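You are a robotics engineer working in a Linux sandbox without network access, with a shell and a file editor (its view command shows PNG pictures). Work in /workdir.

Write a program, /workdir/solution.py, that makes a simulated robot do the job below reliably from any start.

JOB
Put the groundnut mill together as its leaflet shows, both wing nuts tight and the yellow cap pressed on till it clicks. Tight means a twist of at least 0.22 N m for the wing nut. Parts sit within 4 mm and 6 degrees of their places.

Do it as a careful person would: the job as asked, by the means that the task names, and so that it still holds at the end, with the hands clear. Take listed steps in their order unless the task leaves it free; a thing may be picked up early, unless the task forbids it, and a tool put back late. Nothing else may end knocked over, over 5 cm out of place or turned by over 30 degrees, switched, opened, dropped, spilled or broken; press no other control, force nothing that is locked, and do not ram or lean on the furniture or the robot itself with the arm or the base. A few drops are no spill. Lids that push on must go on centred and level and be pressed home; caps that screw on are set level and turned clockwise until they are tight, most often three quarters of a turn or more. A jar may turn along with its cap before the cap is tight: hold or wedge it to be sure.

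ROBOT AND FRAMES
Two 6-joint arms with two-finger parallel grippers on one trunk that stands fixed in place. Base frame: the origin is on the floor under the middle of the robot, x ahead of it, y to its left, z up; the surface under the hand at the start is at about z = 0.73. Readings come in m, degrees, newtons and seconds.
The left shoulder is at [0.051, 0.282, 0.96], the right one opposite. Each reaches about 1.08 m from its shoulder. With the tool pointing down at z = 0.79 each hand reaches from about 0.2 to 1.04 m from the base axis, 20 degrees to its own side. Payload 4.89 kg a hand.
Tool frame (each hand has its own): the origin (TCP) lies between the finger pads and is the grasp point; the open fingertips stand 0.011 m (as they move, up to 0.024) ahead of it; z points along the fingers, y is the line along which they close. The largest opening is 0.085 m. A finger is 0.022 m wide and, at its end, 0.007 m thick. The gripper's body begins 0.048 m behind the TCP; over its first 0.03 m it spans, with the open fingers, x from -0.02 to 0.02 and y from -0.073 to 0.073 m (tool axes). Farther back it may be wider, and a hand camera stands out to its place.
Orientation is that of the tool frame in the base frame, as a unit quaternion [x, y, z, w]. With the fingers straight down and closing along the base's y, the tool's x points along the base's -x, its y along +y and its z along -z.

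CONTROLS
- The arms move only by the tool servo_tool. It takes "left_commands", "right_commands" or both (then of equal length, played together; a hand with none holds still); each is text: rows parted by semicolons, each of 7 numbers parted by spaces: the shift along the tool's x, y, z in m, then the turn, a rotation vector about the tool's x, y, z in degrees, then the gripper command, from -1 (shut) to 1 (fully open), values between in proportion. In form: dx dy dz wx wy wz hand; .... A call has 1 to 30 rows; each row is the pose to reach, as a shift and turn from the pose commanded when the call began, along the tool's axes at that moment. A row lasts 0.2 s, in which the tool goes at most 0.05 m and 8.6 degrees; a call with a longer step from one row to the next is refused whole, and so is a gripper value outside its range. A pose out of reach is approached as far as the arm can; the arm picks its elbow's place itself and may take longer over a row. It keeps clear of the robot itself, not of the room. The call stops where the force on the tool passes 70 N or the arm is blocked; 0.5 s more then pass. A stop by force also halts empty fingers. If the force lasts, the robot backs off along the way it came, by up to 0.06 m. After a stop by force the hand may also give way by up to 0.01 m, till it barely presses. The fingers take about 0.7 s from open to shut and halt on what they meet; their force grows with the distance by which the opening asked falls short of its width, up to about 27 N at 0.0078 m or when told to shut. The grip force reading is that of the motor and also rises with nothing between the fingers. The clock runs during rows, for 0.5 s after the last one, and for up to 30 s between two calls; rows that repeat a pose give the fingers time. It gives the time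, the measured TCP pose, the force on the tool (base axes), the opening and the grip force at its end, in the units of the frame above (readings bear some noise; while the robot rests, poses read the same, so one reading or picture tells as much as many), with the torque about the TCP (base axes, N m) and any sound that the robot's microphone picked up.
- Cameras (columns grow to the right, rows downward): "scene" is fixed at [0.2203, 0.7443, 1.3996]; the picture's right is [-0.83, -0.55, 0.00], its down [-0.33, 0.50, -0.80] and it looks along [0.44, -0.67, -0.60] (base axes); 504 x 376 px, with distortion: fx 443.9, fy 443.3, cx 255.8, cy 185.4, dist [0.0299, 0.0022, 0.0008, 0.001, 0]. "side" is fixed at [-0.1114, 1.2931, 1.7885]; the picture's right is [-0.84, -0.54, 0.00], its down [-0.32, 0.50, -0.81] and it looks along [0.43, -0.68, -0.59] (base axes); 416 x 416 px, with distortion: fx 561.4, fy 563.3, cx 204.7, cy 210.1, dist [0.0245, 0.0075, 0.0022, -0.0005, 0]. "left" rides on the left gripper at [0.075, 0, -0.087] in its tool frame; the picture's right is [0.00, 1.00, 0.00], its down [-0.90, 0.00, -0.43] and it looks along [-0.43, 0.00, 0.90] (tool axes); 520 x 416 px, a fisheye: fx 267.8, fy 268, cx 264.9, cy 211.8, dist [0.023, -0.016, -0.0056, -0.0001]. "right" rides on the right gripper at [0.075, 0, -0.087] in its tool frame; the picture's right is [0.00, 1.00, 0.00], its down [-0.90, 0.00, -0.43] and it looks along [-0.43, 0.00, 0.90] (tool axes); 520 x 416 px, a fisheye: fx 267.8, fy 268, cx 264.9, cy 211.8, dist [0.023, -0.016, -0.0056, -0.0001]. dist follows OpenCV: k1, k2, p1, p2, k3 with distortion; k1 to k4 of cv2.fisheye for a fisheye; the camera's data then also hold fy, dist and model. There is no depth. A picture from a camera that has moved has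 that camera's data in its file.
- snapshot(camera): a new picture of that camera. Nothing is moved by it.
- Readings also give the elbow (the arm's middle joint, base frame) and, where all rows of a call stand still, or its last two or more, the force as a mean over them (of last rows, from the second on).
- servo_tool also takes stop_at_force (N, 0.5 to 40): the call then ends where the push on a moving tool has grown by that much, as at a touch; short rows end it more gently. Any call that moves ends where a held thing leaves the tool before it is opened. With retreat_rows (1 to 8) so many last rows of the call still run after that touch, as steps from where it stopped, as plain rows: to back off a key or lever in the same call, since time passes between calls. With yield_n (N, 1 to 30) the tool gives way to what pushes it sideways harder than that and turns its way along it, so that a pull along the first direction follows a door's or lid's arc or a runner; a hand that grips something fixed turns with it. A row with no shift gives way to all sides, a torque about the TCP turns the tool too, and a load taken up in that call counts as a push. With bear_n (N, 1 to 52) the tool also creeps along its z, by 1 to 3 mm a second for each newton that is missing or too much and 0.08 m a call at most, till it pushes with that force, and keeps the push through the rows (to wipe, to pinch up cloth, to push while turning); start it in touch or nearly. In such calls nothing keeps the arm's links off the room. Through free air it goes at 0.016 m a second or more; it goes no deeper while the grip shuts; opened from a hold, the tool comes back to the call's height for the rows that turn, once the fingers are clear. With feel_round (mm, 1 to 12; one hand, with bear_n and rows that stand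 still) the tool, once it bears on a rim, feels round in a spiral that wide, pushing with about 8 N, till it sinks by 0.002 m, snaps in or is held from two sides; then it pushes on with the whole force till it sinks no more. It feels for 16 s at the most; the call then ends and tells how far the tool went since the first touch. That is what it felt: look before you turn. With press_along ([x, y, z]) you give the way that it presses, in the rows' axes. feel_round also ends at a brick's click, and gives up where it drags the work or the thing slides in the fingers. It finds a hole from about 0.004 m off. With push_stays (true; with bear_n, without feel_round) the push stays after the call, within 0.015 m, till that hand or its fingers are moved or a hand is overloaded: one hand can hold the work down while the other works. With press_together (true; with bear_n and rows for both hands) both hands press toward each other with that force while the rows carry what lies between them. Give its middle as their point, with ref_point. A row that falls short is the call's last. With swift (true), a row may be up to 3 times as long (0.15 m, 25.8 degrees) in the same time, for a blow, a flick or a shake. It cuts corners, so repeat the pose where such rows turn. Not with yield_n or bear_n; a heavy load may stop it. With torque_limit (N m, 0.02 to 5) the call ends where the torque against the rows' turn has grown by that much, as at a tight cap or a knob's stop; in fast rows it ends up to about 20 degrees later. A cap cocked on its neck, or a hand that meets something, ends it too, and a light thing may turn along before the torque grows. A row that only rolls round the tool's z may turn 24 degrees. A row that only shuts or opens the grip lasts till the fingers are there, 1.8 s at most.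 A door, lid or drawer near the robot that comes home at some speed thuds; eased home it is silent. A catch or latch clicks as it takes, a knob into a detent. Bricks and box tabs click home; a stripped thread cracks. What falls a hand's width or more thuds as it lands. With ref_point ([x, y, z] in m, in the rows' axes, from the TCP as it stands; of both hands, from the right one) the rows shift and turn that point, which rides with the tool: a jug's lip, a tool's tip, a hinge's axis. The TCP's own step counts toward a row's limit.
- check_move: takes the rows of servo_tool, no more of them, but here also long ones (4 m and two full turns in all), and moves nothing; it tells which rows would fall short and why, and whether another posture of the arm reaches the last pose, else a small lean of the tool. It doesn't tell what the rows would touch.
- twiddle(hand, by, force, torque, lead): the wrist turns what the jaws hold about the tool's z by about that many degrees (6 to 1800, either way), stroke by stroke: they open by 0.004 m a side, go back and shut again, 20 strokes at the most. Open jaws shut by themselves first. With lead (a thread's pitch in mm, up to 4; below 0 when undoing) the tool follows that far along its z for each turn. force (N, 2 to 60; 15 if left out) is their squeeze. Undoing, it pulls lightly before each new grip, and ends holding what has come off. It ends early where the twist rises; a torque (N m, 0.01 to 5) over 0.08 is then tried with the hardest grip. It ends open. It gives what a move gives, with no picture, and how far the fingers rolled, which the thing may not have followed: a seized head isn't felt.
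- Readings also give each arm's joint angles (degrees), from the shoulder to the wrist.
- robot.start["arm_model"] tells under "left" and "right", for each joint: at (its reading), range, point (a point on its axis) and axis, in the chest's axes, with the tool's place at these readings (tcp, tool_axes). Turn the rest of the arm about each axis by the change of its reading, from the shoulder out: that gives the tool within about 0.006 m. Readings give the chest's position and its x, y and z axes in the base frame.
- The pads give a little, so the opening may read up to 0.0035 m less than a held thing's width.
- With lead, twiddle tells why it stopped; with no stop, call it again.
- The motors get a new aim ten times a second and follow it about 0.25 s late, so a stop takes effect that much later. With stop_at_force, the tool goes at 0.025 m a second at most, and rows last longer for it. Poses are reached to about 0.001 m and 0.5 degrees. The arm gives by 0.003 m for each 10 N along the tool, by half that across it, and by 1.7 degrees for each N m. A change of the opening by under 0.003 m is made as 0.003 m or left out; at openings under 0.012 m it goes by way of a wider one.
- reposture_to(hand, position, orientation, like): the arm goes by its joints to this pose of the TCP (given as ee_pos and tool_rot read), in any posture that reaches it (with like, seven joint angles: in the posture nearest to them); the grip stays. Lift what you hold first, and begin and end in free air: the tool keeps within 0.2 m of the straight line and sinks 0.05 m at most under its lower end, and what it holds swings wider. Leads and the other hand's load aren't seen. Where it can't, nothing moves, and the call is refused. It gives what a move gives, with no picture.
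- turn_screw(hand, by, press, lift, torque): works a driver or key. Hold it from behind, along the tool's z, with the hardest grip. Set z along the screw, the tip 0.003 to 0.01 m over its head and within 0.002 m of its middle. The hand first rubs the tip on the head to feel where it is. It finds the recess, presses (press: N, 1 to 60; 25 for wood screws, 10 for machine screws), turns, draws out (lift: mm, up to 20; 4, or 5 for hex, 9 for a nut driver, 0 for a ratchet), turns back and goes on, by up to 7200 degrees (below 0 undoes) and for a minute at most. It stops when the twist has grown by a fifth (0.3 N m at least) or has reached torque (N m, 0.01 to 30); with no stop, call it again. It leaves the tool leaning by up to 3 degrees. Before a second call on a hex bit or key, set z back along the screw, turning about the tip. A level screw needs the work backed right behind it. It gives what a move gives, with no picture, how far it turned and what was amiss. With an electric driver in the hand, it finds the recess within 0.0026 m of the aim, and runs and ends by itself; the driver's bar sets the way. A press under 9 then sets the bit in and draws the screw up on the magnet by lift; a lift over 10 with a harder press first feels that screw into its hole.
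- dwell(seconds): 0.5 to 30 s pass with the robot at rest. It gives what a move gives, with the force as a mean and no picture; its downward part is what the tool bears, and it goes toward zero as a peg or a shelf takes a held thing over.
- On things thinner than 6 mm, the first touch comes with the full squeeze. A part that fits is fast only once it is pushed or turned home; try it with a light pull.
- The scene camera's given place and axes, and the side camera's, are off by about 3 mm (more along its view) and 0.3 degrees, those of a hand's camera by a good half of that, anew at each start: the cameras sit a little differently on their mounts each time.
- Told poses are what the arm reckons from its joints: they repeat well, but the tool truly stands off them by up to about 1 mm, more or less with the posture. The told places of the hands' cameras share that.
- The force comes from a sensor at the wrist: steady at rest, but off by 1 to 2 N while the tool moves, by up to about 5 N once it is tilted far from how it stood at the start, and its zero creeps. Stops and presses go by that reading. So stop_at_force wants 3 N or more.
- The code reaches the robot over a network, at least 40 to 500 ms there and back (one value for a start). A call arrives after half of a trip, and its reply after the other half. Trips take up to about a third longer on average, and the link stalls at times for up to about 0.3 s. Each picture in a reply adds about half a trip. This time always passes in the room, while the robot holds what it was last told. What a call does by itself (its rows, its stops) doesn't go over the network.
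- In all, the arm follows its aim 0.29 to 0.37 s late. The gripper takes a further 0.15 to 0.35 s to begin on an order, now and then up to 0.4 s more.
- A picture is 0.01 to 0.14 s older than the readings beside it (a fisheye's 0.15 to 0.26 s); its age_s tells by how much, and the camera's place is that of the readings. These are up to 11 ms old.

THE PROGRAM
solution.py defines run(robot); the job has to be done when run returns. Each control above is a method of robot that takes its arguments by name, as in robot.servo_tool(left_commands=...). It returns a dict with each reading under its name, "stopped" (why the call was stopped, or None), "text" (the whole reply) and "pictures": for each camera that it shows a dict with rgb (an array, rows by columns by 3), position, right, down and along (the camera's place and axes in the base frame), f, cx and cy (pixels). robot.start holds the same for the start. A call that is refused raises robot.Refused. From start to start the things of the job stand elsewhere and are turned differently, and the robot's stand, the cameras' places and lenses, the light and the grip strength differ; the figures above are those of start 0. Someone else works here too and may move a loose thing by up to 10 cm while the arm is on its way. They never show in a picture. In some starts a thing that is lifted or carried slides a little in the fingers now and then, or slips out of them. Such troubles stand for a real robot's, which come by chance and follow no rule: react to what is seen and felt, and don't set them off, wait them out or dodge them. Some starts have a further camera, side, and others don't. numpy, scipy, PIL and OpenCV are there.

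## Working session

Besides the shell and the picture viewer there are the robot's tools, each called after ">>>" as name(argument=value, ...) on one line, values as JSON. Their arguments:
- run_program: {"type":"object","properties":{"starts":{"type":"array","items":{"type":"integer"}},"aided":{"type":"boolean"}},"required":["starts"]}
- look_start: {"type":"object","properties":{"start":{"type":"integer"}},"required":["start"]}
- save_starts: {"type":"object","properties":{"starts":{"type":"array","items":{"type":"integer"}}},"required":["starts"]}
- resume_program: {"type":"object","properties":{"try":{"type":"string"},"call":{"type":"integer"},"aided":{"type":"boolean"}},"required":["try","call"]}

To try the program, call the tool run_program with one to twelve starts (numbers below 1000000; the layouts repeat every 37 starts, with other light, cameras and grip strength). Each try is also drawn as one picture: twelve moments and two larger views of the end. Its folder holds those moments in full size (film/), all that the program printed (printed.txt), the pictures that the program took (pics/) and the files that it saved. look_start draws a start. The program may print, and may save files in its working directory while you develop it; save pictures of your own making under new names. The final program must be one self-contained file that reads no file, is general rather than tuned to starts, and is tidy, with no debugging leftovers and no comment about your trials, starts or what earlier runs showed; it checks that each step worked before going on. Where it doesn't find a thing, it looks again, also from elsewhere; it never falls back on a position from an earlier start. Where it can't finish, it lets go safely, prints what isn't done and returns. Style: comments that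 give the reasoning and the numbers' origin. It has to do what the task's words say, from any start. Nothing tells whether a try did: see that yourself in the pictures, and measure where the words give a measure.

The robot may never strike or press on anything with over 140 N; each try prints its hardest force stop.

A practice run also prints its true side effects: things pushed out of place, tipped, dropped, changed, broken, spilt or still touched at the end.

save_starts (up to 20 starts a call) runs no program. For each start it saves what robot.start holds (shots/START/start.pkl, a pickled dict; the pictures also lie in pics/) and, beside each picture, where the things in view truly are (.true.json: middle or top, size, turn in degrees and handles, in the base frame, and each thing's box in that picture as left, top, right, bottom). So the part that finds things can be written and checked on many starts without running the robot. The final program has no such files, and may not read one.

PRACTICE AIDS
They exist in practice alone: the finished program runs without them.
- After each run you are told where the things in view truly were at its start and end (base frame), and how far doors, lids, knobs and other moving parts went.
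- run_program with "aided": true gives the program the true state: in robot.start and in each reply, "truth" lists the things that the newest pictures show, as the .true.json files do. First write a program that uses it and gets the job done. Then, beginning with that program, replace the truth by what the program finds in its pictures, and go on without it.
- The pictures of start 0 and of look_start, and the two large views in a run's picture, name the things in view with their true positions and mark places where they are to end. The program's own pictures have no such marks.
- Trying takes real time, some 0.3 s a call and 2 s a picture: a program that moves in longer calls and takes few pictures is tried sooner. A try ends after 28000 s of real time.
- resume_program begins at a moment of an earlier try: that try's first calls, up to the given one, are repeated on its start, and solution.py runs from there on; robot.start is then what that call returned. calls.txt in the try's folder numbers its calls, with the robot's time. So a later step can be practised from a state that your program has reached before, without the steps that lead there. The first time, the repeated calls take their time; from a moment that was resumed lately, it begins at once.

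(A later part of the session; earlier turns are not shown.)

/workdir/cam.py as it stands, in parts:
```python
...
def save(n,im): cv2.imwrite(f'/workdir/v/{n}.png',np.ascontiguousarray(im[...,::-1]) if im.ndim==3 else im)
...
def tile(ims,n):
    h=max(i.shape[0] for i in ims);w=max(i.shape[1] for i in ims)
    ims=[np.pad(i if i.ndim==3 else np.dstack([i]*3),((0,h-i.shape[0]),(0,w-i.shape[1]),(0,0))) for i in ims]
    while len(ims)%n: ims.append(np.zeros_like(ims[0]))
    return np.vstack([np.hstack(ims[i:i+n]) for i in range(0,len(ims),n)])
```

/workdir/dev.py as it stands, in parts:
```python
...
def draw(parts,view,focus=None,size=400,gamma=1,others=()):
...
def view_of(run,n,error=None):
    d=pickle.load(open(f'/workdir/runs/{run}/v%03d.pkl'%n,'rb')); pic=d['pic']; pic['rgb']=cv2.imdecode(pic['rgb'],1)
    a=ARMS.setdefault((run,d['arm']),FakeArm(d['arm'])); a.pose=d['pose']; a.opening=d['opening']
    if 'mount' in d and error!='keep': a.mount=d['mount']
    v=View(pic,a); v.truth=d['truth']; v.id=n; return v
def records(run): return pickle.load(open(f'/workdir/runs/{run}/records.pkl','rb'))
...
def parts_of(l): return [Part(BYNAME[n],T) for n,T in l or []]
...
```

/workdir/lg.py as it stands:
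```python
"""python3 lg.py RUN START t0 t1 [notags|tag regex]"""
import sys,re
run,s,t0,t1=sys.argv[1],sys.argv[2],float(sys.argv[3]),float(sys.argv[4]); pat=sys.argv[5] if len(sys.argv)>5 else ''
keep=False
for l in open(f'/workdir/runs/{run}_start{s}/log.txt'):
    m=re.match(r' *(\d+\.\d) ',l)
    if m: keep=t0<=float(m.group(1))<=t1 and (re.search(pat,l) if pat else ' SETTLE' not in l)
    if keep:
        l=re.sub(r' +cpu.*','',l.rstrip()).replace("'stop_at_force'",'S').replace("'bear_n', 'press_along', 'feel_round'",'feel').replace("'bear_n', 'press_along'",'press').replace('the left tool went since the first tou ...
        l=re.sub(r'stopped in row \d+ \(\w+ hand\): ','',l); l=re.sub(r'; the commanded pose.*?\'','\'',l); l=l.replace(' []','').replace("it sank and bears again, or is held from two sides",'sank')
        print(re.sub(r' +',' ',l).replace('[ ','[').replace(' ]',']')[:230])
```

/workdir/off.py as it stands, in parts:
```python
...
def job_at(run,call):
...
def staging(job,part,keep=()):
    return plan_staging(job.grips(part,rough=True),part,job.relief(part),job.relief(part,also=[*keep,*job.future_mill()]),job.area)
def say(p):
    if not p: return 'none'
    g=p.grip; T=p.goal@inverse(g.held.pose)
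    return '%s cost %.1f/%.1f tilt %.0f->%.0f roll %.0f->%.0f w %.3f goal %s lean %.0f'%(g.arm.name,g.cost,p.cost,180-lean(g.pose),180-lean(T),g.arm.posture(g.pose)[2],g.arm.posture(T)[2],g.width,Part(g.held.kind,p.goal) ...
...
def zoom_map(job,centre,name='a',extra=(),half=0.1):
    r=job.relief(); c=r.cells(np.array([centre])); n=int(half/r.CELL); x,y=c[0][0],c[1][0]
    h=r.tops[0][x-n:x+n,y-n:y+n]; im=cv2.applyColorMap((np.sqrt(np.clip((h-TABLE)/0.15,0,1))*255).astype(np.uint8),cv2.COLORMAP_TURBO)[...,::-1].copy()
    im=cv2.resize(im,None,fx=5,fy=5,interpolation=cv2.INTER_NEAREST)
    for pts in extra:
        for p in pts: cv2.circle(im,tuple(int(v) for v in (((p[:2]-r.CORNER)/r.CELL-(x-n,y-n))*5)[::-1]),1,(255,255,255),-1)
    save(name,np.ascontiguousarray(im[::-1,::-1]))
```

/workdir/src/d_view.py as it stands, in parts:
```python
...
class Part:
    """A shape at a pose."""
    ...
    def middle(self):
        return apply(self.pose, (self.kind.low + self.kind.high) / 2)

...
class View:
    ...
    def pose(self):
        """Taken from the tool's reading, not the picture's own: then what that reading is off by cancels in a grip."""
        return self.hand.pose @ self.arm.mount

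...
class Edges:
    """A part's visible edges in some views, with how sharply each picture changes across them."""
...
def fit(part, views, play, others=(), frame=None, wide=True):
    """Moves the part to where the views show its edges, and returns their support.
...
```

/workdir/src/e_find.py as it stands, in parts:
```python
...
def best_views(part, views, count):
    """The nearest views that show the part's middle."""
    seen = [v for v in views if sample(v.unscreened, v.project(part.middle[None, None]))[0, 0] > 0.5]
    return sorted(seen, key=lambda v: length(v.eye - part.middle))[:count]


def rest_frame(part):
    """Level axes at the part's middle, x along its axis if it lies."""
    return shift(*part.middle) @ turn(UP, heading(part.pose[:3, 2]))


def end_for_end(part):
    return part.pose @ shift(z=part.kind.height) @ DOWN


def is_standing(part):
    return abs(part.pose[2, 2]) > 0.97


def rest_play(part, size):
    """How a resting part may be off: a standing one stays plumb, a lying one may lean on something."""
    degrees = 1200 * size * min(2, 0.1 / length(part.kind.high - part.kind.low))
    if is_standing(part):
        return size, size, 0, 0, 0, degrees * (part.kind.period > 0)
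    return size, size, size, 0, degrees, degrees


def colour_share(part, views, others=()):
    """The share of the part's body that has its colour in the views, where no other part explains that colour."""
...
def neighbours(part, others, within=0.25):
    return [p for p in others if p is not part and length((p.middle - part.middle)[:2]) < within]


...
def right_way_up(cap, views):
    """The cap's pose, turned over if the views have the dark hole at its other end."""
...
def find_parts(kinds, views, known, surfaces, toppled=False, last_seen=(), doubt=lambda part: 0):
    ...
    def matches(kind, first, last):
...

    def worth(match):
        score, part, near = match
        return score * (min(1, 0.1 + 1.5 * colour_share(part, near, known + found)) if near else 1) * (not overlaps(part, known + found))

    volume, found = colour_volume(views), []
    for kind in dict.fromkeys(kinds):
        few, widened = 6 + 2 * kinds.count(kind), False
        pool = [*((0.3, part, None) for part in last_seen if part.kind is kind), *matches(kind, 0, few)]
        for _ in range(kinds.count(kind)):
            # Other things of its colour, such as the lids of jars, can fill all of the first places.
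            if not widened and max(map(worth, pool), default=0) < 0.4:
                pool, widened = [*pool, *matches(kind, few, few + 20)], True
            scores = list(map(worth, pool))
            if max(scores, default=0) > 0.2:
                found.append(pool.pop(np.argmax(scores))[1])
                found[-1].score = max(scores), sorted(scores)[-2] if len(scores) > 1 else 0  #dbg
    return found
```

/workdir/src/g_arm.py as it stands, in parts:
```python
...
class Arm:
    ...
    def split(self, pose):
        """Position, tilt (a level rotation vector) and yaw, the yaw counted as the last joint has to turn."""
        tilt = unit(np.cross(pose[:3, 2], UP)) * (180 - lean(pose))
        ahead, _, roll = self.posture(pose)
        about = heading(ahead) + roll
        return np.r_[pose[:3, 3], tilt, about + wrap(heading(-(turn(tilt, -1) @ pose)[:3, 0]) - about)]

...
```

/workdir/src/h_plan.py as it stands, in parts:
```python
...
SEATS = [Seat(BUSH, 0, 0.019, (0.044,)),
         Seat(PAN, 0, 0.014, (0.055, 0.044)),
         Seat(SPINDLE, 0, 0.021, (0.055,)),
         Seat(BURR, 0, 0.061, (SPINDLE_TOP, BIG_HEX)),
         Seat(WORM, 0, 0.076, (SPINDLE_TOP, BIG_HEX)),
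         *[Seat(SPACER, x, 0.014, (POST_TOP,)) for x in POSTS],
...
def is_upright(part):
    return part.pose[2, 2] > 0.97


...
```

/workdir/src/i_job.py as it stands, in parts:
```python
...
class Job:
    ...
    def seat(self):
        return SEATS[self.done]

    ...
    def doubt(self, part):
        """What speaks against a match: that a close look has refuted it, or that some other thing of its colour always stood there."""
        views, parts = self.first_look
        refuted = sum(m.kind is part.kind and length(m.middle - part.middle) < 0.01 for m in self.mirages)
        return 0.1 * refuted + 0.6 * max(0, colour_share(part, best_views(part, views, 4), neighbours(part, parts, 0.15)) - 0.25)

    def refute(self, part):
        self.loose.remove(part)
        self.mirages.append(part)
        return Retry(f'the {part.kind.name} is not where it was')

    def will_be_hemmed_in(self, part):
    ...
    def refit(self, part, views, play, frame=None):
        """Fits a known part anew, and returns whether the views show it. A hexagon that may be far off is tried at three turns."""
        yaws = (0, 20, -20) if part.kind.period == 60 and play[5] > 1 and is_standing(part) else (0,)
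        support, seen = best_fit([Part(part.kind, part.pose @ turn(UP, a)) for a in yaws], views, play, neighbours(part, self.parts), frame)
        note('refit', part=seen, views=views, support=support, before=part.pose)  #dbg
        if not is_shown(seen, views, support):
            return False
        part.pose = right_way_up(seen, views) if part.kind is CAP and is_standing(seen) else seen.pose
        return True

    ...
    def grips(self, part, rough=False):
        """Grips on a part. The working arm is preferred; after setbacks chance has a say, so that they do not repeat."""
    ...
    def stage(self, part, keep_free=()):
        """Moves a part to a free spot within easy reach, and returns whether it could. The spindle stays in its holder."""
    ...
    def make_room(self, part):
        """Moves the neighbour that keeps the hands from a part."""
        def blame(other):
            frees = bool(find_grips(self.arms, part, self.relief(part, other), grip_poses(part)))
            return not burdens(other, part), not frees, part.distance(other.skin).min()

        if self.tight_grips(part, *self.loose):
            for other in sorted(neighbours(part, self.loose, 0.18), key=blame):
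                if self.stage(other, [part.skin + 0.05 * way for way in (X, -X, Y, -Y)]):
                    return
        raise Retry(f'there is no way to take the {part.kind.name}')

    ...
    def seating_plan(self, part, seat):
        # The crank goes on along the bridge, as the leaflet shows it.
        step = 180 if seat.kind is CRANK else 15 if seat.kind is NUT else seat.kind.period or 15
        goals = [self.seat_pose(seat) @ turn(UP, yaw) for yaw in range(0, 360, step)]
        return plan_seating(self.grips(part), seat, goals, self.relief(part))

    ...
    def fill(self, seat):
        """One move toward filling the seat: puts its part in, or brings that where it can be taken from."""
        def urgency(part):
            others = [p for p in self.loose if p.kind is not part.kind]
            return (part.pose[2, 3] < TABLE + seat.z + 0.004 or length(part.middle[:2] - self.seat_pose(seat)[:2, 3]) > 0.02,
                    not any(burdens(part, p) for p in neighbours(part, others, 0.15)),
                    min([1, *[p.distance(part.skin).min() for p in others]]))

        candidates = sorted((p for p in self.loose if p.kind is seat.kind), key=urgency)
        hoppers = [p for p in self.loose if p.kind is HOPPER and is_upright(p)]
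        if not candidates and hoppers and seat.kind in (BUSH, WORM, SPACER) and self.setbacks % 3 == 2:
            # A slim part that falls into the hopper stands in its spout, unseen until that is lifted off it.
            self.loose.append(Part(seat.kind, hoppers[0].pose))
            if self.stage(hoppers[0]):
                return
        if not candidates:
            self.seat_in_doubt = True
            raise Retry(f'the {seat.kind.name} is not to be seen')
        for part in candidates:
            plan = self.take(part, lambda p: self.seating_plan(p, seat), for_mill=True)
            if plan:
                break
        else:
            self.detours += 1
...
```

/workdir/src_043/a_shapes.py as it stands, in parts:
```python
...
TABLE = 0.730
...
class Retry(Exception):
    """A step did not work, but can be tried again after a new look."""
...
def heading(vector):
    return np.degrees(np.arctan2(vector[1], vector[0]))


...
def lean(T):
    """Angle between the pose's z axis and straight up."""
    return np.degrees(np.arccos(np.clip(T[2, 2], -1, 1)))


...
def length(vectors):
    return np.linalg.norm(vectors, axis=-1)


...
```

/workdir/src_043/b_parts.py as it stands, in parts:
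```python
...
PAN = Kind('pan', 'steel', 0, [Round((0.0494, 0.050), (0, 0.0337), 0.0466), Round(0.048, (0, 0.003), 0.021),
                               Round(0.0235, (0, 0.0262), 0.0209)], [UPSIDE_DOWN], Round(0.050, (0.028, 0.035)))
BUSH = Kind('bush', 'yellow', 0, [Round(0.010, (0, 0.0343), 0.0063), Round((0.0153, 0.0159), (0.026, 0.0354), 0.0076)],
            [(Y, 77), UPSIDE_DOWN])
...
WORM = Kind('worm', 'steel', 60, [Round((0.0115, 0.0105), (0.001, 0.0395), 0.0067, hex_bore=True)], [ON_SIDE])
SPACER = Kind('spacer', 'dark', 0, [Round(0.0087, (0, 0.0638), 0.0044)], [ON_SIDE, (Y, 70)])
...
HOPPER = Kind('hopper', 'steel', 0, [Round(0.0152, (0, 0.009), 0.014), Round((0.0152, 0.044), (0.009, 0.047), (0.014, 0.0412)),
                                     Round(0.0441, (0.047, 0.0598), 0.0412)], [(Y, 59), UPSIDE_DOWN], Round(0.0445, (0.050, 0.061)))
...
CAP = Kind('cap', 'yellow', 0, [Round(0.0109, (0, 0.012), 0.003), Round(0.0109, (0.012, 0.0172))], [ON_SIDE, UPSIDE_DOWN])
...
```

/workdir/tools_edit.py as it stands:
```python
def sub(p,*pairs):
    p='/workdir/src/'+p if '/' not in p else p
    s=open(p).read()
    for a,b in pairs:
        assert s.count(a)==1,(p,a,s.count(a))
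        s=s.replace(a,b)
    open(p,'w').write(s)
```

```bash
cd /workdir && python3 lg.py 046 429 0 3000 "cap|RETRY|STEP|PRESSED|CRANK" | cut -c1-200 | head -60; grep -A22 "FOUND" runs/046_start429/log.txt | grep "^ *cap"
```

```text
1861.8 STEP 805 recover 15 cap
1946.5 STEP 857 advance 15 cap
1962.5 TOPPLED cap [0.802 -0.0101 0.7522] sup 0.68 moved [-0.7 -1.4 0.] rot [0. 0. 0.] ERR [-0. -1.1 -0.8] tilt 180/180.0 [213, 214]
1962.5 PLAN cap [0.802 -0.0101 0.7522] right cost 5.7/21.5 tilt 45->60 roll 101->120 rise 0.000 goal [0.6228 0.0092 0.7405]
1977.9 REFIT cap [0.8013 -0.007 0.7522] sup 0.55 moved [-0.7 3.1 0.] rot [0. 0. 0.] [215]
1977.9 PLAN cap [0.8013 -0.007 0.7522] right cost 5.1/22.3 tilt 38->52 roll 115->82 rise 0.000 goal [0.6707 -0.0776 0.7409]
1991.8 REFIT cap [0.8012 -0.0078 0.7522] sup 0.53 moved [-0.1 -0.9 0.] rot [0. 0. 0.] [216]
2099.2 STEP 932 advance 15 cap
2115.3 TOPPLED cap [0.6758 -0.0796 0.739] sup 0.65 moved [0.7 -1.1 0.4] rot [-93.4 52.3 91.1] ERR [-1.2 0.4 -2.] tilt 90/91.6 [241, 242]
2115.3 PLAN cap [0.6758 -0.0796 0.7411] left cost 3.3/9.3 tilt 45->45 roll -28->-53 rise 0.000 goal [0.6599 -0.0702 0.7303]
2124.9 REFIT cap [0.6761 -0.0788 0.7411] sup 0.62 moved [0.2 0.8 0.] rot [-0. -0. -0.1] ERR [-0.9 1.2 0.1] tilt 90/91.6 [243]
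2143.8 STEP 948 advance 15 cap
2153.3 TOPPLED cap [0.6597 -0.0694 0.7389] sup 0.72 moved [-0.2 0.8 0.] rot [-112.1 140.8 -0.] ERR [-0.3 0.6 -0.1] tilt 180/180.0 [244, 245]
2153.3 PLAN cap [0.6597 -0.0694 0.7389] left cost 3.1/18.6 tilt 45->60 roll 87->111 rise 0.000 goal [0.63 -0.0467 0.7405]
2161.4 REFIT cap [0.6604 -0.0691 0.7389] sup 0.49 moved [0.7 0.3 0.] rot [0. 0. 0.] ERR [0.4 0.9 -0.1] tilt 180/180.0 [246]
2267.7 STEP 1016 advance 15 cap
2285.7 TOPPLED cap [0.6235 -0.0567 0.7409] sup 0.49 moved [0.9 -0.3 2.3] rot [-70.6 70.2 69.1] [271, 272]
2285.7 RETRY why there is no way to put the cap in
2285.7 STEP 1021 recover 15 cap
2371.1 STEP 1073 advance 15 cap
2371.1 PLAN cap [0.6235 -0.0567 0.7411] left cost 3.1/8.9 tilt 45->44 roll -39->-15 rise 0.000 goal [0.63 -0.055 0.73]
2386.3 REFIT cap [0.6228 -0.0569 0.7411] sup 0.54 moved [-0.7 -0.2 0.] rot [0. -0. 0.3] [297]
2405.1 STEP 1084 advance 15 cap
2414.6 TOPPLED cap [0.6299 -0.0559 0.7386] sup 0.58 moved [-0.1 -0.9 0.] rot [0. 0. -135.4] ERR [-0.1 0.1 -0.4] tilt 0/0.0 [298, 299]
2414.6 PLAN cap [0.6299 -0.0559 0.7386] left cost 0.0/0.0 tilt 0->0 roll -1->-1 rise 0.000 goal [0.759 0.0646 0.946]
2427.1 PLAN cap [0.6299 -0.0559 0.7386] left cost 0.1/0.1 tilt 0->0 roll 14->14 rise 0.000 goal [0.7596 0.0643 0.946]
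2436.8 REFIT cap [0.6297 -0.0554 0.7386] sup 0.67 moved [-0.2 0.5 0.] rot [0. 0. 0.] [302]
2452.9 LOAD cap [0.7615 0.0644 0.9683] sup 0.55 moved [-0.9 0. 1.1] rot [0. -0.3 0.] ERR [0.5 -0.6 -1.7] tilt 0/0.3 why 0.55 [303]
2469.9 REFIT cap [0.7595 0.065 0.9546] sup 0.58 moved [0. 1. 0.] rot [0. 0. 0.] ERR [-0.5 1. 0.6] tilt 0/0.0 [304, 305]
2469.9 SEATED cap [0.7592 0.064 0.9523] sup 0.73 moved [-0.2 0. -2.3] rot [0. 0. 0.] ERR [-0.8 0. -1.7] tilt 0/0.0 colour 0.9339 [304, 305]
2469.9 STEP 1113 advance 15 cap
2479.7 PRESSED clicked True top 0.2325
2488.8 REFIT cap [0.7596 0.0648 0.9546] sup 0.58 moved [-0. 0.8 0.] rot [0. 0. 0.] ERR [-0.4 0.8 0.6] tilt 0/0.0 [306, 307]
2488.8 CRANK crank [0.7569 0.0224 0.9555] sup 0.46 moved [-0.5 0.4 2.5] rot [0. 0. -0.6] ERR [-0.1 1.4 3.5] yaw -0.8 tilt 3/0.0 zero -1.3329 [306, 307]
          cap [ 0.8027 -0.0086  0.7522] lean 180 ERR [ 0.7  0.4 -0.8] tilt 180/180.0
          cap [ 0.6751 -0.0785  0.7386] lean 0 ERR [-1.9  1.5 -2.4] tilt 90/0.0
          cap [ 0.6226 -0.0564  0.7386] lean 0 ERR [-1.4  0.6 -2.4] tilt 90/0.0
          cap [ 0.6235 -0.0567  0.7411] lean 89 ERR [-0.5  0.3  0.1] tilt 90/88.6
```

```bash
cd /workdir && cat > t_cap2.py <<'E'
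from dev import *
run='046_start429'; ims=[]
for r in records(run):
    if r['part'] and r['part'][0]=='cap' and r['tag'] in('refit','toppled') and r['part'][1][2,3]<0.8 and r['support']>0.2:
        V=[view_of(run,i) for i in r['views']]; cap=Part(CAP,r['part'][1])
        T=right_way_up(cap,V); T2=right_way_up(Part(CAP,end_for_end(cap)),V)
        print(r['tag'],r['views'],'lean %.0f head %.0f -> %.0f | %.0f'%(lean(cap.pose),heading(cap.pose[:3,2]),heading(T[:3,2]),heading(T2[:3,2])))
        if not is_standing(cap): ims+=[draw([cap],v,size=250) for v in V]
save('a',tile(ims,6))
E
python3 t_cap2.py
```

```text
toppled [213, 214] lean 180 head 0 -> 0 | 0
refit [215] lean 180 head 0 -> 0 | 0
refit [216] lean 180 head 0 -> 0 | 0
toppled [241, 242] lean 92 head 122 -> 122 | -58
refit [243] lean 92 head 122 -> -58 | -58
toppled [244, 245] lean 180 head 0 -> 0 | 0
refit [246] lean 180 head 0 -> 0 | 0
toppled [271, 272] lean 91 head 91 -> -89 | -89
refit [297] lean 89 head -89 -> -89 | 91
toppled [298, 299] lean 0 head 0 -> 0 | 180
refit [302] lean 0 head 0 -> 0 | 180
```

```bash
cd /workdir && sed -i 's/if part.kind is CAP and is_standing(seen) else seen.pose/if part.kind is CAP else seen.pose/' src/i_job.py && grep -n "right_way_up" src/*.py && python3 build.py resume 043_start426 266
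```

```text
src/e_find.py:165:def right_way_up(cap, views):
src/i_job.py:126:            cap.pose = right_way_up(cap, views)
src/i_job.py:166:        part.pose = right_way_up(seen, views) if part.kind is CAP else seen.pose
src/i_job.py:201:            part.pose = right_way_up(part, views)
2339 lines
```

>>> resume_program(try="runs/043_start426", call=266, aided=true)

```text
start 426: the program ran to its end; ended at 1527 s after 400 calls; force stops 0; side effects: none; picture: runs/047_start426/film.png
truly, at the start (base frame, m): mill base middle [0.758, 0.133, 0.823], turned -97.0 degrees; paste pan middle [0.825, 0.319, 0.747], turned -12.0 degrees; spindle bush middle [0.877, 0.053, 0.748], turned -151.0 degrees; mill spindle middle [0.806, -0.144, 0.843], turned -86.0 degrees; grinding burr middle [0.554, 0.326, 0.737], turned -9.0 degrees; feed worm middle [0.813, -0.016, 0.75], turned -35.0 degrees; post spacer middle [0.518, 0.027, 0.762], turned -74.0 degrees; post spacer middle [0.902, -0.188, 0.762], turned 151.0 degrees; post spacer middle [0.725, -0.158, 0.762], turned 90.0 degrees; post spacer middle [0.653, -0.216, 0.762], turned 27.0 degrees; grinding plate middle [0.625, 0.082, 0.736], turned -94.0 degrees; mill hopper middle [0.656, 0.302, 0.76], turned -79.0 degrees; mill bridge middle [0.533, 0.137, 0.736], turned 86.0 degrees; mill crank middle [0.663, -0.076, 0.759], turned -67.0 degrees; wing nut middle [0.551, -0.058, 0.739], turned 5.0 degrees; wing nut middle [0.571, -0.113, 0.739], turned 171.0 degrees
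truly, at the end (base frame, m): mill base middle [0.758, 0.134, 0.823], turned -97.0 degrees; paste pan middle [0.758, 0.132, 0.761], turned -19.0 degrees; spindle bush middle [0.758, 0.133, 0.767], turned -141.0 degrees; mill spindle middle [0.758, 0.133, 0.852], turned -96.0 degrees; grinding burr middle [0.758, 0.133, 0.799], turned -34.0 degrees; feed worm middle [0.758, 0.133, 0.826], turned -32.0 degrees; post spacer middle [0.749, 0.066, 0.776], turned -73.0 degrees; post spacer middle [0.766, 0.201, 0.853], turned 173.0 degrees; post spacer middle [0.766, 0.201, 0.776], turned 120.0 degrees; post spacer middle [0.749, 0.066, 0.853], turned 50.0 degrees; grinding plate middle [0.758, 0.133, 0.814], turned -97.0 degrees; mill hopper middle [0.758, 0.133, 0.841], turned -85.0 degrees; mill bridge middle [0.758, 0.133, 0.891], turned 83.0 degrees; mill crank middle [0.753, 0.089, 0.952], turned -96.0 degrees; wing nut middle [0.766, 0.201, 0.906], turned 10.0 degrees; wing nut middle [0.749, 0.066, 0.906], turned 158.0 degrees
The mill is together.
```

```bash
cd /workdir && python3 lg.py 047 426 0 1000 "plate|bridge|RETRY|STEP" | cut -c1-200 | head -14; python3 build.py resume 043_start430 161
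```

```text
 591.0 STEP 266 advance 7 plate
 591.0 PLAN plate [0.5858 0.1553 0.7356] right cost 0.3/0.6 tilt 0->0 roll -135->-134 rise 0.000 goal [0.6158 0.1553 0.7297]
 601.0 REFIT plate [0.5861 0.1554 0.7356] sup 0.53 moved [0.3 0.1 0.] rot [0. 0. -0.6] ERR [-0.9 -0.6 -0.4] yaw -0.3 tilt 0/0.0 [82]
 614.0 STEP 275 advance 7 plate
 614.0 PLAN plate [0.6157 0.156 0.7358] right cost 2.2/5.9 tilt 30->30 roll -126->-124 rise 0.065 goal [0.7575 0.1339 0.808]
 624.5 PLAN plate [0.6157 0.156 0.7358] right cost 2.3/6.0 tilt 30->30 roll -126->-124 rise 0.065 goal [0.7584 0.1332 0.808]
 636.4 REFIT plate [0.6157 0.1563 0.7358] sup 0.52 moved [-0.1 0.4 0.] rot [0. 0. -0.3] ERR [-0.3 -0.7 -0.2] yaw 0.2 tilt 0/0.1 [85]
 653.0 LOAD plate [0.758 0.1339 0.9662] sup 0.50 moved [0. -0.1 -0.3] rot [0. 0.3 -0.] ERR [-0. -0.1 0.2] yaw 0.3 tilt 0/0.3 why 0.51 [86]
 660.9 LOAD plate [0.7583 0.133 0.9184] sup 0.47 moved [0.1 -0. -0.1] rot [-0. -0.1 0.] ERR [0.3 0. 0.4] yaw 0.2 tilt 0/0.2 why 0.47 [87]
 662.5 LOAD plate [0.7584 0.1333 0.9165] sup 0.47 moved [0.1 0. -0.] rot [0. -0.1 -0.] ERR [0.4 -0.7 0.5] yaw 0.2 tilt 0/0.2 why 0.47 [88]
 677.9 SEATED plate [0.7585 0.1327 0.8128] sup 0.46 moved [-0.1 -0.5 -1.1] rot [0. 0. 0.1] ERR [0.5 -0.3 -1.2] yaw 0.4 tilt 0/0.0 colour 0.8805 [89, 90]
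 677.9 STEP 305 advance 8 hopper
 731.4 STEP 327 advance 9 spacer
 782.2 STEP 348 advance 10 spacer
2339 lines
```

>>> resume_program(try="runs/043_start430", call=161, aided=true)

```text
start 430: the program ran to its end; ended at 1207 s after 375 calls; force stops 0; side effects: none; picture: runs/048_start430/film.png
truly, at the start (base frame, m): mill base middle [0.807, 0.18, 0.823], turned -90.0 degrees; paste pan middle [0.906, 0.414, 0.747], turned -13.0 degrees; spindle bush middle [0.904, 0.309, 0.748], turned 74.0 degrees; mill spindle middle [0.838, -0.031, 0.843], turned -94.0 degrees; grinding burr middle [0.58, 0.381, 0.737], turned -123.0 degrees; feed worm middle [0.722, 0.534, 0.75], turned 96.0 degrees; post spacer middle [0.625, 0.287, 0.762], turned 50.0 degrees; post spacer middle [0.957, -0.108, 0.762], turned -134.0 degrees; post spacer middle [0.661, 0.032, 0.762], turned 168.0 degrees; post spacer middle [0.941, 0.154, 0.762], turned 53.0 degrees; grinding plate middle [0.667, 0.235, 0.736], turned -92.0 degrees; mill hopper middle [0.735, 0.414, 0.76], turned -33.0 degrees; mill bridge middle [0.6, 0.175, 0.736], turned -90.0 degrees; mill crank middle [0.684, -0.056, 0.759], turned 171.0 degrees; wing nut middle [0.915, 0.235, 0.739], turned -31.0 degrees; wing nut middle [0.856, 0.065, 0.739], turned -171.0 degrees
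truly, at the end (base frame, m): mill base middle [0.807, 0.18, 0.823], turned -90.0 degrees; paste pan middle [0.807, 0.179, 0.761], turned -28.0 degrees; spindle bush middle [0.807, 0.18, 0.767], turned 56.0 degrees; mill spindle middle [0.807, 0.18, 0.852], turned -91.0 degrees; grinding burr middle [0.807, 0.18, 0.798], turned -150.0 degrees; feed worm middle [0.734, 0.415, 0.75], turned 117.0 degrees; post spacer middle [0.625, 0.287, 0.762], turned 50.0 degrees; post spacer middle [0.957, -0.108, 0.762], turned -134.0 degrees; post spacer middle [0.661, 0.032, 0.762], turned 168.0 degrees; post spacer middle [0.941, 0.154, 0.762], turned 53.0 degrees; grinding plate middle [0.667, 0.235, 0.736], turned -92.0 degrees; mill hopper middle [0.734, 0.415, 0.76], turned -34.0 degrees; mill bridge middle [0.6, 0.175, 0.736], turned -90.0 degrees; mill crank middle [0.684, -0.056, 0.759], turned 171.0 degrees; wing nut middle [0.915, 0.235, 0.739], turned -31.0 degrees; wing nut middle [0.856, 0.065, 0.739], turned -171.0 degrees
Trying again: the worm is not to be seen.
Trying again: there is no way to take the worm.
Trying again: there is no way to take the worm.
Trying again: there is no way to take the worm.
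Trying again: there is no way to put the worm in.
Trying again: there is no way to take the worm.
Trying again: there is no way to take the worm.
Not done, because there is no way to take the worm. Still to mount: worm, spacer, spacer, plate, hopper, spacer, spacer, bridge, wing nut, wing nut, crank, cap
```

```bash
cd /workdir && python3 lg.py 048 430 0 3000 "worm|hopper|RETRY|STEP" | cut -c1-200 | head -30; grep -A22 "FOUND" runs/048_start430/log.txt | grep -E "^ *(worm|hopper)"
```

```text
 398.0 STEP 161 recover 4 worm
 492.8 STEP 213 advance 4 worm
 492.8 RETRY why the worm is not to be seen
 492.8 STEP 213 recover 4 worm
 541.0 SEATED worm [0.8064 0.1795 0.8268] sup 0.05 moved [-0.4 -0.2 0.6] rot [0. 0. 0.7] ERR [72.4 -235.5 76.8] yaw -23.7 tilt 0/0.0 colour 0.2087 [72, 73]
 541.0 SEATED worm [0.8068 0.1802 0.9064] sup 0.22 moved [-0.1 0.5 80.1] rot [-1.2 -0.6 -3.1] ERR [72.8 -234.8 156.4] yaw -27.5 tilt 0/1.3 colour 0.2398 [72, 73]
 635.6 STEP 272 advance 4 worm
 660.1 TOPPLED worm [1.0185 -0.0908 0.7313] sup 0.46 moved [4. -2.7 -7.3] rot [0.3 9.2 1.6] ERR [284.5 -505.8 -18.7] yaw -13.0 tilt 0/60.7 [98, 99]
 660.1 RETRY why there is no way to take the worm
 660.1 STEP 277 recover 4 worm
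 757.4 STEP 330 advance 4 worm
 757.4 RETRY why there is no way to take the worm
 757.4 STEP 330 recover 4 worm
 864.4 STEP 381 advance 4 worm
 864.4 RETRY why there is no way to take the worm
 864.4 STEP 381 recover 4 worm
 972.4 STEP 432 advance 4 worm
 972.4 RETRY why there is no way to put the worm in
 972.4 STEP 432 recover 4 worm
1078.2 STEP 483 advance 4 worm
1078.2 RETRY why there is no way to take the worm
1078.2 STEP 483 recover 4 worm
1185.7 STEP 534 advance 4 worm
1185.7 RETRY why there is no way to take the worm
          hopper [0.7351 0.4113 0.7599] lean 0 ERR [ 1.1 -3.7 -0.1] tilt 0/0.0
          hopper [0.7351 0.4113 0.7599] lean 0 ERR [ 1.1 -3.7 -0.1] tilt 0/0.0
          worm [ 1.0145 -0.0881  0.7386] lean 51 ERR [ 280.5 -503.1  -11.4] yaw -11.4 tilt 0/51.5
          hopper [0.7351 0.4113 0.7599] lean 0 ERR [ 1.1 -3.7 -0.1] tilt 0/0.0
          worm [ 1.0185 -0.0908  0.7495] lean 61 ERR [ 284.5 -505.8   -0.5] yaw -13.0 tilt 0/60.7
          hopper [0.7351 0.4113 0.7599] lean 0 ERR [ 1.1 -3.7 -0.1] tilt 0/0.0
          worm [ 1.0185 -0.0908  0.7495] lean 61 ERR [ 284.5 -505.8   -0.5] yaw -13.0 tilt 0/60.7
          hopper [0.7351 0.4113 0.7599] lean 0 ERR [ 1.1 -3.7 -0.1] tilt 0/0.0
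          worm [ 1.0185 -0.0908  0.7495] lean 61 ERR [ 284.5 -505.8   -0.5] yaw -13.0 tilt 0/60.7
          hopper [0.7351 0.4113 0.7599] lean 0 ERR [ 1.1 -3.7 -0.1] tilt 0/0.0
          worm [ 1.0185 -0.0908  0.7495] lean 61 ERR [ 284.5 -505.8   -0.5] yaw -13.0 tilt 0/60.7
          hopper [0.7351 0.4113 0.7599] lean 0 ERR [ 1.1 -3.7 -0.1] tilt 0/0.0
          worm [ 1.0185 -0.0908  0.7495] lean 61 ERR [ 284.5 -505.8   -0.5] yaw -13.0 tilt 0/60.7
```

```bash
cd /workdir && cat > t_h.py <<'E'
from dev import *
run='048_start430'; ims=[]
R=records(run)
r=[r for r in R if r['tag']=='toppled'][0]; p=Part(WORM,r['part'][1]); ims+=[draw([p],view_of(run,i),size=300) for i in r['views']]
v=view_of(run,98); ims.append(cv2.resize(np.ascontiguousarray(v.rgb.clip(0,255).astype(np.uint8)[::-1,::-1]),(300,300)))
for sv,f in zip([r for r in R if r['tag']=='survey'][:3],[r for r in R if r['tag']=='found']):
    V=[view_of(run,n) for n in sv['views'][::2]]; hop=[p for p in parts_of(f['loose']) if p.kind is HOPPER][0]
    for kind in (WORM,BUSH,SPACER):
        w=Part(kind,hop.pose); near=best_views(w,V,4); s=fit(w,near,rest_play(w,0.003),[hop],rest_frame(w))
        print(kind.name,'%.2f'%s,len(Edges(w,near,[hop]).points),w.middle-hop.middle,colour_share(w,near,[hop]),colour_share(w,near))
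        if kind is WORM and len(ims)<9: ims+=[draw([hop,w],v,size=300,others=[]) for v in near[:3]]
save('a',tile(ims,3))
E
python3 t_h.py
```

```text
worm 0.64 911 [-0.0011  0.0015 -0.0097] 0.73625684 0.86997646
bush 0.47 772 [ 0.0015  0.0004 -0.0122] 0.0 0.0
spacer 0.36 405 [ 0.0004 -0.0015  0.002 ] 0.5025236 0.5025236
worm 0.66 936 [-0.0011  0.0013 -0.0097] 0.72109854 0.86111593
bush 0.45 780 [ 0.0024 -0.0006 -0.0122] 0.0 0.0
spacer 0.37 422 [-0.0047  0.0015  0.002 ] 0.59407175 0.59407175
worm 0.72 940 [-0.0008  0.0012 -0.0097] 0.7498438 0.8702019
bush 0.50 748 [ 0.0007 -0.0003 -0.0122] 0.0 0.0
spacer 0.39 420 [-0.0033 -0.0008  0.002 ] 0.53850293 0.53850293
```

View /workdir/v/a.png

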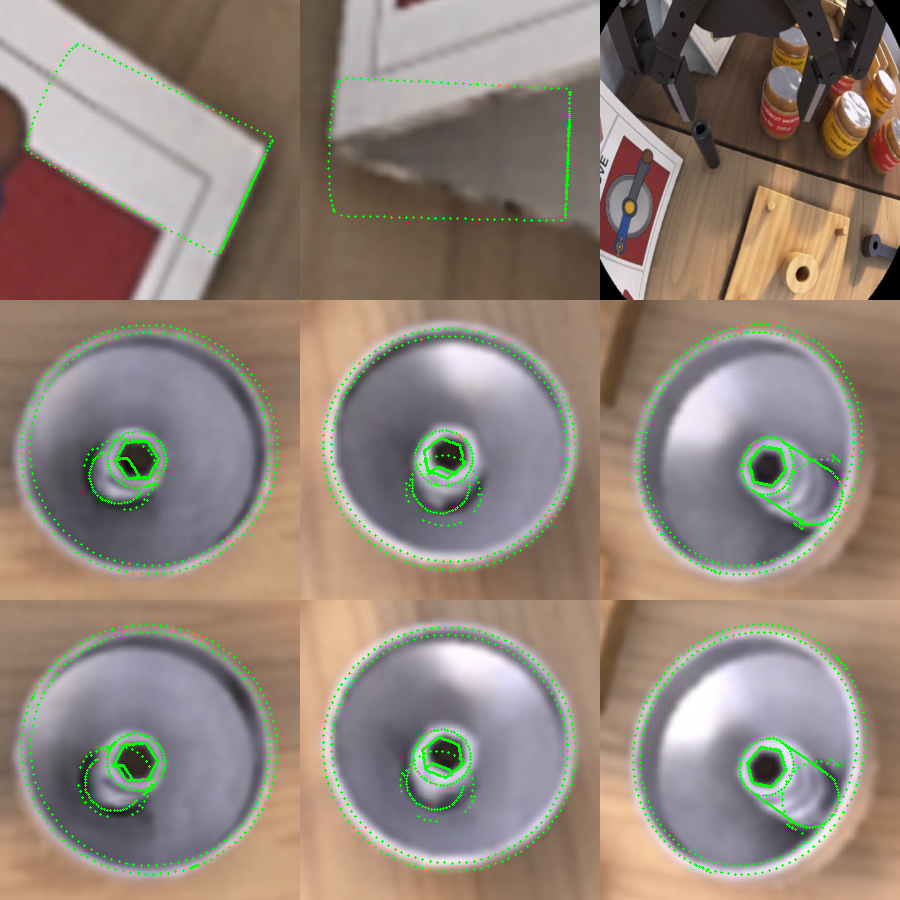

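```bash
cd /workdir && cat > t_h2.py <<'E'
from dev import *
import glob
for d in sorted(glob.glob('/workdir/runs/04[13]*')):
    run=d.split('/')[-1]; R=records(run)
    sv=[r for r in R if r['tag']=='survey'][0]; f=[r for r in R if r['tag']=='found'][0]
    V=[view_of(run,n) for n in sv['views'][::2]]; out=[]
    for C in (HOPPER,PAN):
      hop=[p for p in parts_of(f['loose']) if p.kind is C][0]
      for kind in (WORM,BUSH,SPACER):
        w=Part(kind,hop.pose); near=best_views(w,V,4); s=fit(w,near,rest_play(w,0.002),[hop],rest_frame(w))
        out.append('%s %.2f/%.2f'%(kind.name[0],s,colour_share(w,near,[hop])))
    print(run,*out)
E
python3 t_h2.py; sed -n '/def hides/,/^$/p' src/a_shapes.py
```

```text
041_start408 w 0.13/0.28 b 0.16/0.00 s 0.15/0.62 w 0.27/0.05 b 0.28/0.00 s 0.16/0.82
041_start410 w 0.15/0.40 b 0.18/0.00 s 0.14/0.40 w 0.20/0.01 b 0.28/0.00 s 0.23/0.79
041_start411 w 0.19/0.15 b 0.23/0.00 s 0.15/0.69 w 0.25/0.05 b 0.28/0.00 s 0.21/0.82
041_start413 w 0.16/0.25 b 0.19/0.00 s 0.13/0.63 w 0.16/0.08 b 0.23/0.00 s 0.19/0.56
041_start416 w 0.19/0.14 b 0.22/0.00 s 0.16/0.80 w 0.21/0.11 b 0.28/0.00 s 0.21/0.88
041_start419 w 0.22/0.27 b 0.21/0.00 s 0.18/0.62 w 0.23/0.06 b 0.23/0.00 s 0.23/0.68
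041_start420 w 0.18/0.28 b 0.19/0.00 s 0.18/0.65 w 0.20/0.05 b 0.25/0.00 s 0.23/0.80
041_start422 w 0.21/0.31 b 0.21/0.00 s 0.14/0.64 w 0.23/0.05 b 0.26/0.00 s 0.21/0.75
043_start423 w 0.19/0.12 b 0.21/0.00 s 0.16/0.83 w 0.22/0.04 b 0.29/0.00 s 0.20/0.84
043_start424 w 0.15/0.22 b 0.15/0.00 s 0.09/0.56 w 0.23/0.05 b 0.26/0.00 s 0.17/0.73
043_start425 w 0.17/0.48 b 0.14/0.00 s 0.12/0.35 w 0.23/0.04 b 0.25/0.00 s 0.18/0.78
043_start426 w 0.16/0.31 b 0.17/0.00 s 0.13/0.67 w 0.20/0.05 b 0.24/0.00 s 0.21/0.77
043_start427 w 0.21/0.30 b 0.21/0.00 s 0.21/0.67 w 0.25/0.04 b 0.26/0.00 s 0.19/0.65
043_start428 w 0.17/0.19 b 0.22/0.00 s 0.15/0.68 w 0.23/0.13 b 0.30/0.00 s 0.18/0.52
043_start429 w 0.21/0.25 b 0.21/0.00 s 0.16/0.63 w 0.24/0.02 b 0.26/0.00 s 0.24/0.70
043_start430 w 0.20/0.23 b 0.17/0.00 s 0.14/0.72 w 0.26/0.04 b 0.24/0.00 s 0.13/0.96
    def hides(self, points, eye):
        """Which points the shape screens from the eye; each ray is sampled where it crosses a solid's box."""
        ray = eye - points + 1e-12
        start = 0.0012 / length(ray)
        hidden = np.zeros(len(points), bool)
        for s in self.solids:
            a, b = (s.low - points) / ray, (s.high - points) / ray
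            enter, leave = np.maximum(np.minimum(a, b).max(1), start), np.minimum(np.maximum(a, b).min(1), 1)
            k = np.flatnonzero((leave > enter) & ~hidden)
            if len(k):
                t = np.linspace(enter[k], leave[k], 12, axis=1)
                hidden[k] = (s.distance(points[k, None] + t[..., None] * ray[k, None]) < -0.0002).any(1)
        return hidden
```

```bash
cd /workdir && cat > e1.py <<'E'
from tools_edit import sub
sub('e_find.py',
("""    def worth(match):
""","""    def nested(kind):
        \"\"\"A slim part that falls into the hopper or the pan stands in its tube. An empty tube scores 0.3 at most.\"\"\"
        for vessel in (p for p in known + found if p.kind in (HOPPER, PAN) and p.pose[2, 3] < TABLE + 0.005):
            part = Part(kind, vessel.pose)
            support = fit(part, best_views(part, views, 4), rest_play(part, 0.002), [vessel])
            if support > 0.42:
                yield support, part, None

    def worth(match):
"""),
("""*matches(kind, 0, few)]
""","""*matches(kind, 0, few)]
        if toppled and kind in (BUSH, WORM, SPACER):
            pool += nested(kind)
"""),
)
sub('i_job.py',
("""        hoppers = [p for p in self.loose if p.kind is HOPPER and is_upright(p)]
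        if not candidates and hoppers and seat.kind in (BUSH, WORM, SPACER) and self.setbacks % 3 == 2:
            # A slim part that falls into the hopper stands in its spout, unseen until that is lifted off it.
            self.loose.append(Part(seat.kind, hoppers[0].pose))
            if self.stage(hoppers[0]):
                return
""",""),
("""        \"\"\"What speaks against a match: that a close look has refuted it, or that some other thing of its colour always stood there.\"\"\"
        views, parts = self.first_look
        refuted = sum(m.kind is part.kind and length(m.middle - part.middle) < 0.01 for m in self.mirages)
        return 0.1 * refuted + 0.6 * max(0, colour_share(part, best_views(part, views, 4), neighbours(part, parts, 0.15)) - 0.25)

    def refute(self, part):
        self.loose.remove(part)
        self.mirages.append(part)
        return Retry(f'the {part.kind.name} is not where it was')
""","""        \"\"\"What speaks against a match: that it has been tried in vain, or that its colour was there from the start,
        when all parts of its kind were seen elsewhere.\"\"\"
        def refutations(match):
            return sum(m.kind is match.kind and length(m.middle - match.middle) < 0.01 for m in self.mirages)

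        views, parts = self.first_look
        all_seen = sum(p.kind is part.kind and not refutations(p) for p in parts) >= sum(seat.kind is part.kind for seat in SEATS)
        colour = colour_share(part, best_views(part, views, 4), neighbours(part, parts, 0.15))
        return 0.1 * refutations(part) + 0.6 * all_seen * max(0, colour - 0.25)

    def refute(self, part, why='is not where it was'):
        self.loose.remove(part)
        self.mirages.append(part)
        return Retry(f'the {part.kind.name} {why}')
"""),
("""        raise Retry(f'there is no way to take the {part.kind.name}')""","""        raise self.refute(part, 'cannot be taken')"""),
)
E
python3 e1.py && python3 build.py resume 043_start430 161
```

```text
2348 lines
```

>>> resume_program(try="runs/043_start430", call=161, aided=true)

```text
start 430: the program ran to its end; ended at 1874 s after 586 calls; force stops 0; side effects: none; picture: runs/049_start430/film.png
truly, at the start (base frame, m): mill base middle [0.807, 0.18, 0.823], turned -90.0 degrees; paste pan middle [0.906, 0.414, 0.747], turned -13.0 degrees; spindle bush middle [0.904, 0.309, 0.748], turned 74.0 degrees; mill spindle middle [0.838, -0.031, 0.843], turned -94.0 degrees; grinding burr middle [0.58, 0.381, 0.737], turned -123.0 degrees; feed worm middle [0.722, 0.534, 0.75], turned 96.0 degrees; post spacer middle [0.625, 0.287, 0.762], turned 50.0 degrees; post spacer middle [0.957, -0.108, 0.762], turned -134.0 degrees; post spacer middle [0.661, 0.032, 0.762], turned 168.0 degrees; post spacer middle [0.941, 0.154, 0.762], turned 53.0 degrees; grinding plate middle [0.667, 0.235, 0.736], turned -92.0 degrees; mill hopper middle [0.735, 0.414, 0.76], turned -33.0 degrees; mill bridge middle [0.6, 0.175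, 0.736], turned -90.0 degrees; mill crank middle [0.684, -0.056, 0.759], turned 171.0 degrees; wing nut middle [0.915, 0.235, 0.739], turned -31.0 degrees; wing nut middle [0.856, 0.065, 0.739], turned -171.0 degrees
truly, at the end (base frame, m): mill base middle [0.807, 0.18, 0.823], turned -90.0 degrees; paste pan middle [0.808, 0.179, 0.761], turned -28.0 degrees; spindle bush middle [0.807, 0.18, 0.767], turned 56.0 degrees; mill spindle middle [0.807, 0.179, 0.852], turned -90.0 degrees; grinding burr middle [0.808, 0.18, 0.799], turned -149.0 degrees; feed worm middle [0.808, 0.18, 0.826], turned 86.0 degrees; post spacer middle [0.807, 0.112, 0.776], turned 16.0 degrees; post spacer middle [0.808, 0.248, 0.853], turned -120.0 degrees; post spacer middle [0.808, 0.248, 0.776], turned 164.0 degrees; post spacer middle [0.807, 0.112, 0.853], turned 51.0 degrees; grinding plate middle [0.808, 0.18, 0.814], turned -90.0 degrees; mill hopper middle [0.807, 0.18, 0.841], turned -47.0 degrees; mill bridge middle [0.808, 0.18, 0.891], turned -90.0 degrees; mill crank middle [0.808, 0.135, 0.952], turned -90.0 degrees; wing nut middle [0.807, 0.112, 0.906], turned -101.0 degrees; wing nut middle [0.808, 0.248, 0.906], turned -179.0 degrees
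Trying again: the spacer cannot be taken.
The mill is together.
```

```bash
cd /workdir && python3 lg.py 049 430 0 3000 "PLAN|RETRY|STEP|TOPPLED" | cut -c1-200 | head -40
```

```text
 398.0 STEP 161 recover 4 worm
 492.0 STEP 213 advance 4 worm
 492.0 PLAN hopper [0.7351 0.4113 0.7599] left cost 2.8/5.9 tilt 30->30 roll 17->17 rise 0.000 goal [0.585 0.38 0.73]
 550.9 STEP 226 advance 4 worm
 550.9 PLAN worm [0.7337 0.4121 0.7502] left cost 0.0/0.6 tilt 0->0 roll -116->-125 rise 0.054 goal [0.8074 0.1788 0.806]
 563.7 PLAN worm [0.7337 0.4121 0.7502] left cost 0.0/0.6 tilt 0->0 roll 94->86 rise 0.054 goal [0.807 0.1796 0.806]
 617.9 STEP 251 advance 5 spacer
 617.9 PLAN spacer [0.6244 0.2853 0.7619] left cost 0.0/0.6 tilt 0->0 roll 45->42 rise 0.058 goal [0.806 0.1119 0.744]
 677.0 STEP 272 advance 6 spacer
 677.0 PLAN spacer [0.6609 0.0308 0.7619] left cost 0.0/0.6 tilt 0->0 roll 37->32 rise 0.058 goal [0.8081 0.2479 0.744]
 735.4 STEP 293 advance 7 plate
 735.4 PLAN plate [0.6665 0.2326 0.7356] left cost 2.8/6.5 tilt 30->30 roll -74->-72 rise 0.065 goal [0.8078 0.1799 0.808]
 790.1 STEP 317 advance 8 hopper
 790.1 PLAN hopper [0.585 0.38 0.7599] left cost 3.0/6.0 tilt 45->45 roll -57->-62 rise 0.000 goal [0.8075 0.1798 0.811]
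 802.8 PLAN hopper [0.5821 0.3823 0.7599] left cost 3.0/6.0 tilt 45->45 roll -57->-62 rise 0.000 goal [0.8075 0.1798 0.811]
 861.1 STEP 343 advance 9 spacer
 861.1 PLAN spacer [0.943 0.154 0.7619] left cost 1.0/2.0 tilt 15->15 roll -54->-51 rise 0.000 goal [0.8066 0.1112 0.82]
 915.1 STEP 363 advance 10 spacer
 915.1 RETRY why the spacer cannot be taken
 915.1 STEP 363 recover 10 spacer
1012.9 STEP 415 advance 10 spacer
1012.9 PLAN spacer [0.9562 -0.1088 0.7619] right cost 2.1/4.6 tilt 30->30 roll 4->10 rise 0.027 goal [0.8084 0.247 0.82]
1032.1 PLAN spacer [0.9562 -0.1088 0.7619] right cost 2.1/4.8 tilt 30->30 roll 35->26 rise 0.023 goal [0.8079 0.2472 0.82]
1085.0 STEP 439 advance 11 bridge
1085.0 PLAN bridge [0.6006 0.1737 0.7356] left cost 0.7/0.7 tilt 0->0 roll 101->97 rise 0.000 goal [0.807 0.1793 0.885]
1108.3 PLAN bridge [0.6006 0.1737 0.7356] left cost 0.0/0.0 tilt 0->0 roll 101->99 rise 0.000 goal [0.8073 0.1791 0.885]
1164.2 STEP 472 advance 12 wing nut
1164.2 PLAN wing nut [0.9148 0.2359 0.7387] left cost 0.3/0.4 tilt 0->0 roll 154->119 rise 0.000 goal [0.8078 0.1113 0.9045]
1213.8 STEP 492 advance 12 wing nut
1419.8 STEP 575 advance 13 wing nut
1419.8 PLAN wing nut [0.8546 0.0656 0.7387] left cost 1.7/3.1 tilt 15->15 roll 120->127 rise 0.000 goal [0.705 0.02 0.73]
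1453.4 STEP 587 advance 13 wing nut
1453.4 PLAN wing nut [0.705 0.02 0.7387] left cost 0.0/0.0 tilt 0->0 roll 32->34 rise 0.000 goal [0.8068 0.2471 0.9045]
1513.8 STEP 606 advance 13 wing nut
1722.1 STEP 684 advance 14 crank
1722.1 PLAN crank [0.6843 -0.0555 0.759] left cost 0.0/0.2 tilt 0->0 roll -73->11 rise 0.000 goal [0.8074 0.1798 0.924]
1783.0 STEP 709 advance 15 cap
1793.0 TOPPLED cap [0.7069 0.1042 0.7386] sup 0.49 moved [-0.5 1.8 0.] rot [0. 0. 0.] ERR [-0.1 -0.8 -0.4] tilt 0/0.0 [157, 158]
1793.0 PLAN cap [0.7069 0.1042 0.7386] left cost 0.0/0.0 tilt 0->0 roll 45->39 rise 0.000 goal [0.8083 0.1805 0.946]
1843.4 STEP 735 advance 15 cap
```

```bash
cd /workdir && cat > t_p5.py <<'E'
from off import *
job=job_at('049_start430',363)
print([(p.kind.name,p.middle.round(3)) for p in job.loose],[p.middle for p in job.holder])
sp=[p for p in job.loose if p.kind is SPACER][0]
G=job.grips(sp); print(len(G),[(g.arm.name[0],round(float(g.cost),1),round(180-lean(g.pose))) for g in G][:12]); print(say(staging(job,sp)),say(job.seating_plan(sp,job.seat)))
zoom_map(job,sp.middle,half=0.14)
E
python3 t_p5.py
```

```text
[('bridge', array([0.601, 0.174, 0.736])), ('cap', array([0.707, 0.102, 0.739])), ('wing nut', array([0.855, 0.066, 0.739])), ('wing nut', array([0.915, 0.236, 0.739])), ('crank', array([ 0.684, -0.055,  0.759]))] [array([ 0.8369, -0.0318,  0.75  ])]Traceback (most recent call last):
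  File "/workdir/t_p5.py", line 4, in <module>
    sp=[p for p in job.loose if p.kind is SPACER][0]
       ~~~~~~~~~~~~~~~~~~~~~~~~~~~~~~~~~~~~~~~~~~^^^
IndexError: list index out of range
```

```bash
cd /workdir && cat > t_p5.py <<'E'
from off import *
job=job_at('049_start430',363)
sp=job.mirages[-1]; job.loose.append(sp); print(sp.middle,lean(sp.pose))
G=job.grips(sp); print(len(G),[(g.arm.name[0],round(float(g.cost),1),round(180-lean(g.pose))) for g in G][:12]); print(say(staging(job,sp)),say(job.seating_plan(sp,job.seat)))
zoom_map(job,sp.middle,half=0.12)
E
python3 t_p5.py; grep -A22 FOUND runs/049_start430/log.txt | grep -E "FOUND|^ *spacer"
```

```text
[0.8627 0.0373 0.7396] 88.41477885536881
0 []
none none
 492.0 FOUND 
          spacer [0.6609 0.0308 0.7619] lean 0 ERR [-0.1 -1.2 -0.1] tilt 0/0.0
          spacer [0.6244 0.2853 0.7619] lean 0 ERR [-0.6 -1.7 -0.1] tilt 0/0.0
          spacer [0.943  0.154  0.7619] lean 0 ERR [ 2.   0.  -0.1] tilt 0/0.0
          spacer [0.8627 0.0373 0.7396] lean 88 ERR [ -78.3 -116.7  -22.4] tilt 0/88.4
1012.9 FOUND 
          spacer [0.8064 0.111  0.7759] lean 0 ERR [-0.6 -1.  -0.1] tilt 0/0.0
          spacer [0.8084 0.247  0.7759] lean 0 ERR [ 0.4 -1.  -0.1] tilt 0/0.0
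          spacer [0.8064 0.111  0.8519] lean 0 ERR [-0.6 -1.  -1.1] tilt 0/0.0
          spacer [ 0.9562 -0.1088  0.7619] lean 0 ERR [-0.8 -0.8 -0.1] tilt 0/0.0
```

```bash
cd /workdir && python3 build.py && cp -r src src_050
```

```text
2345 lines
```

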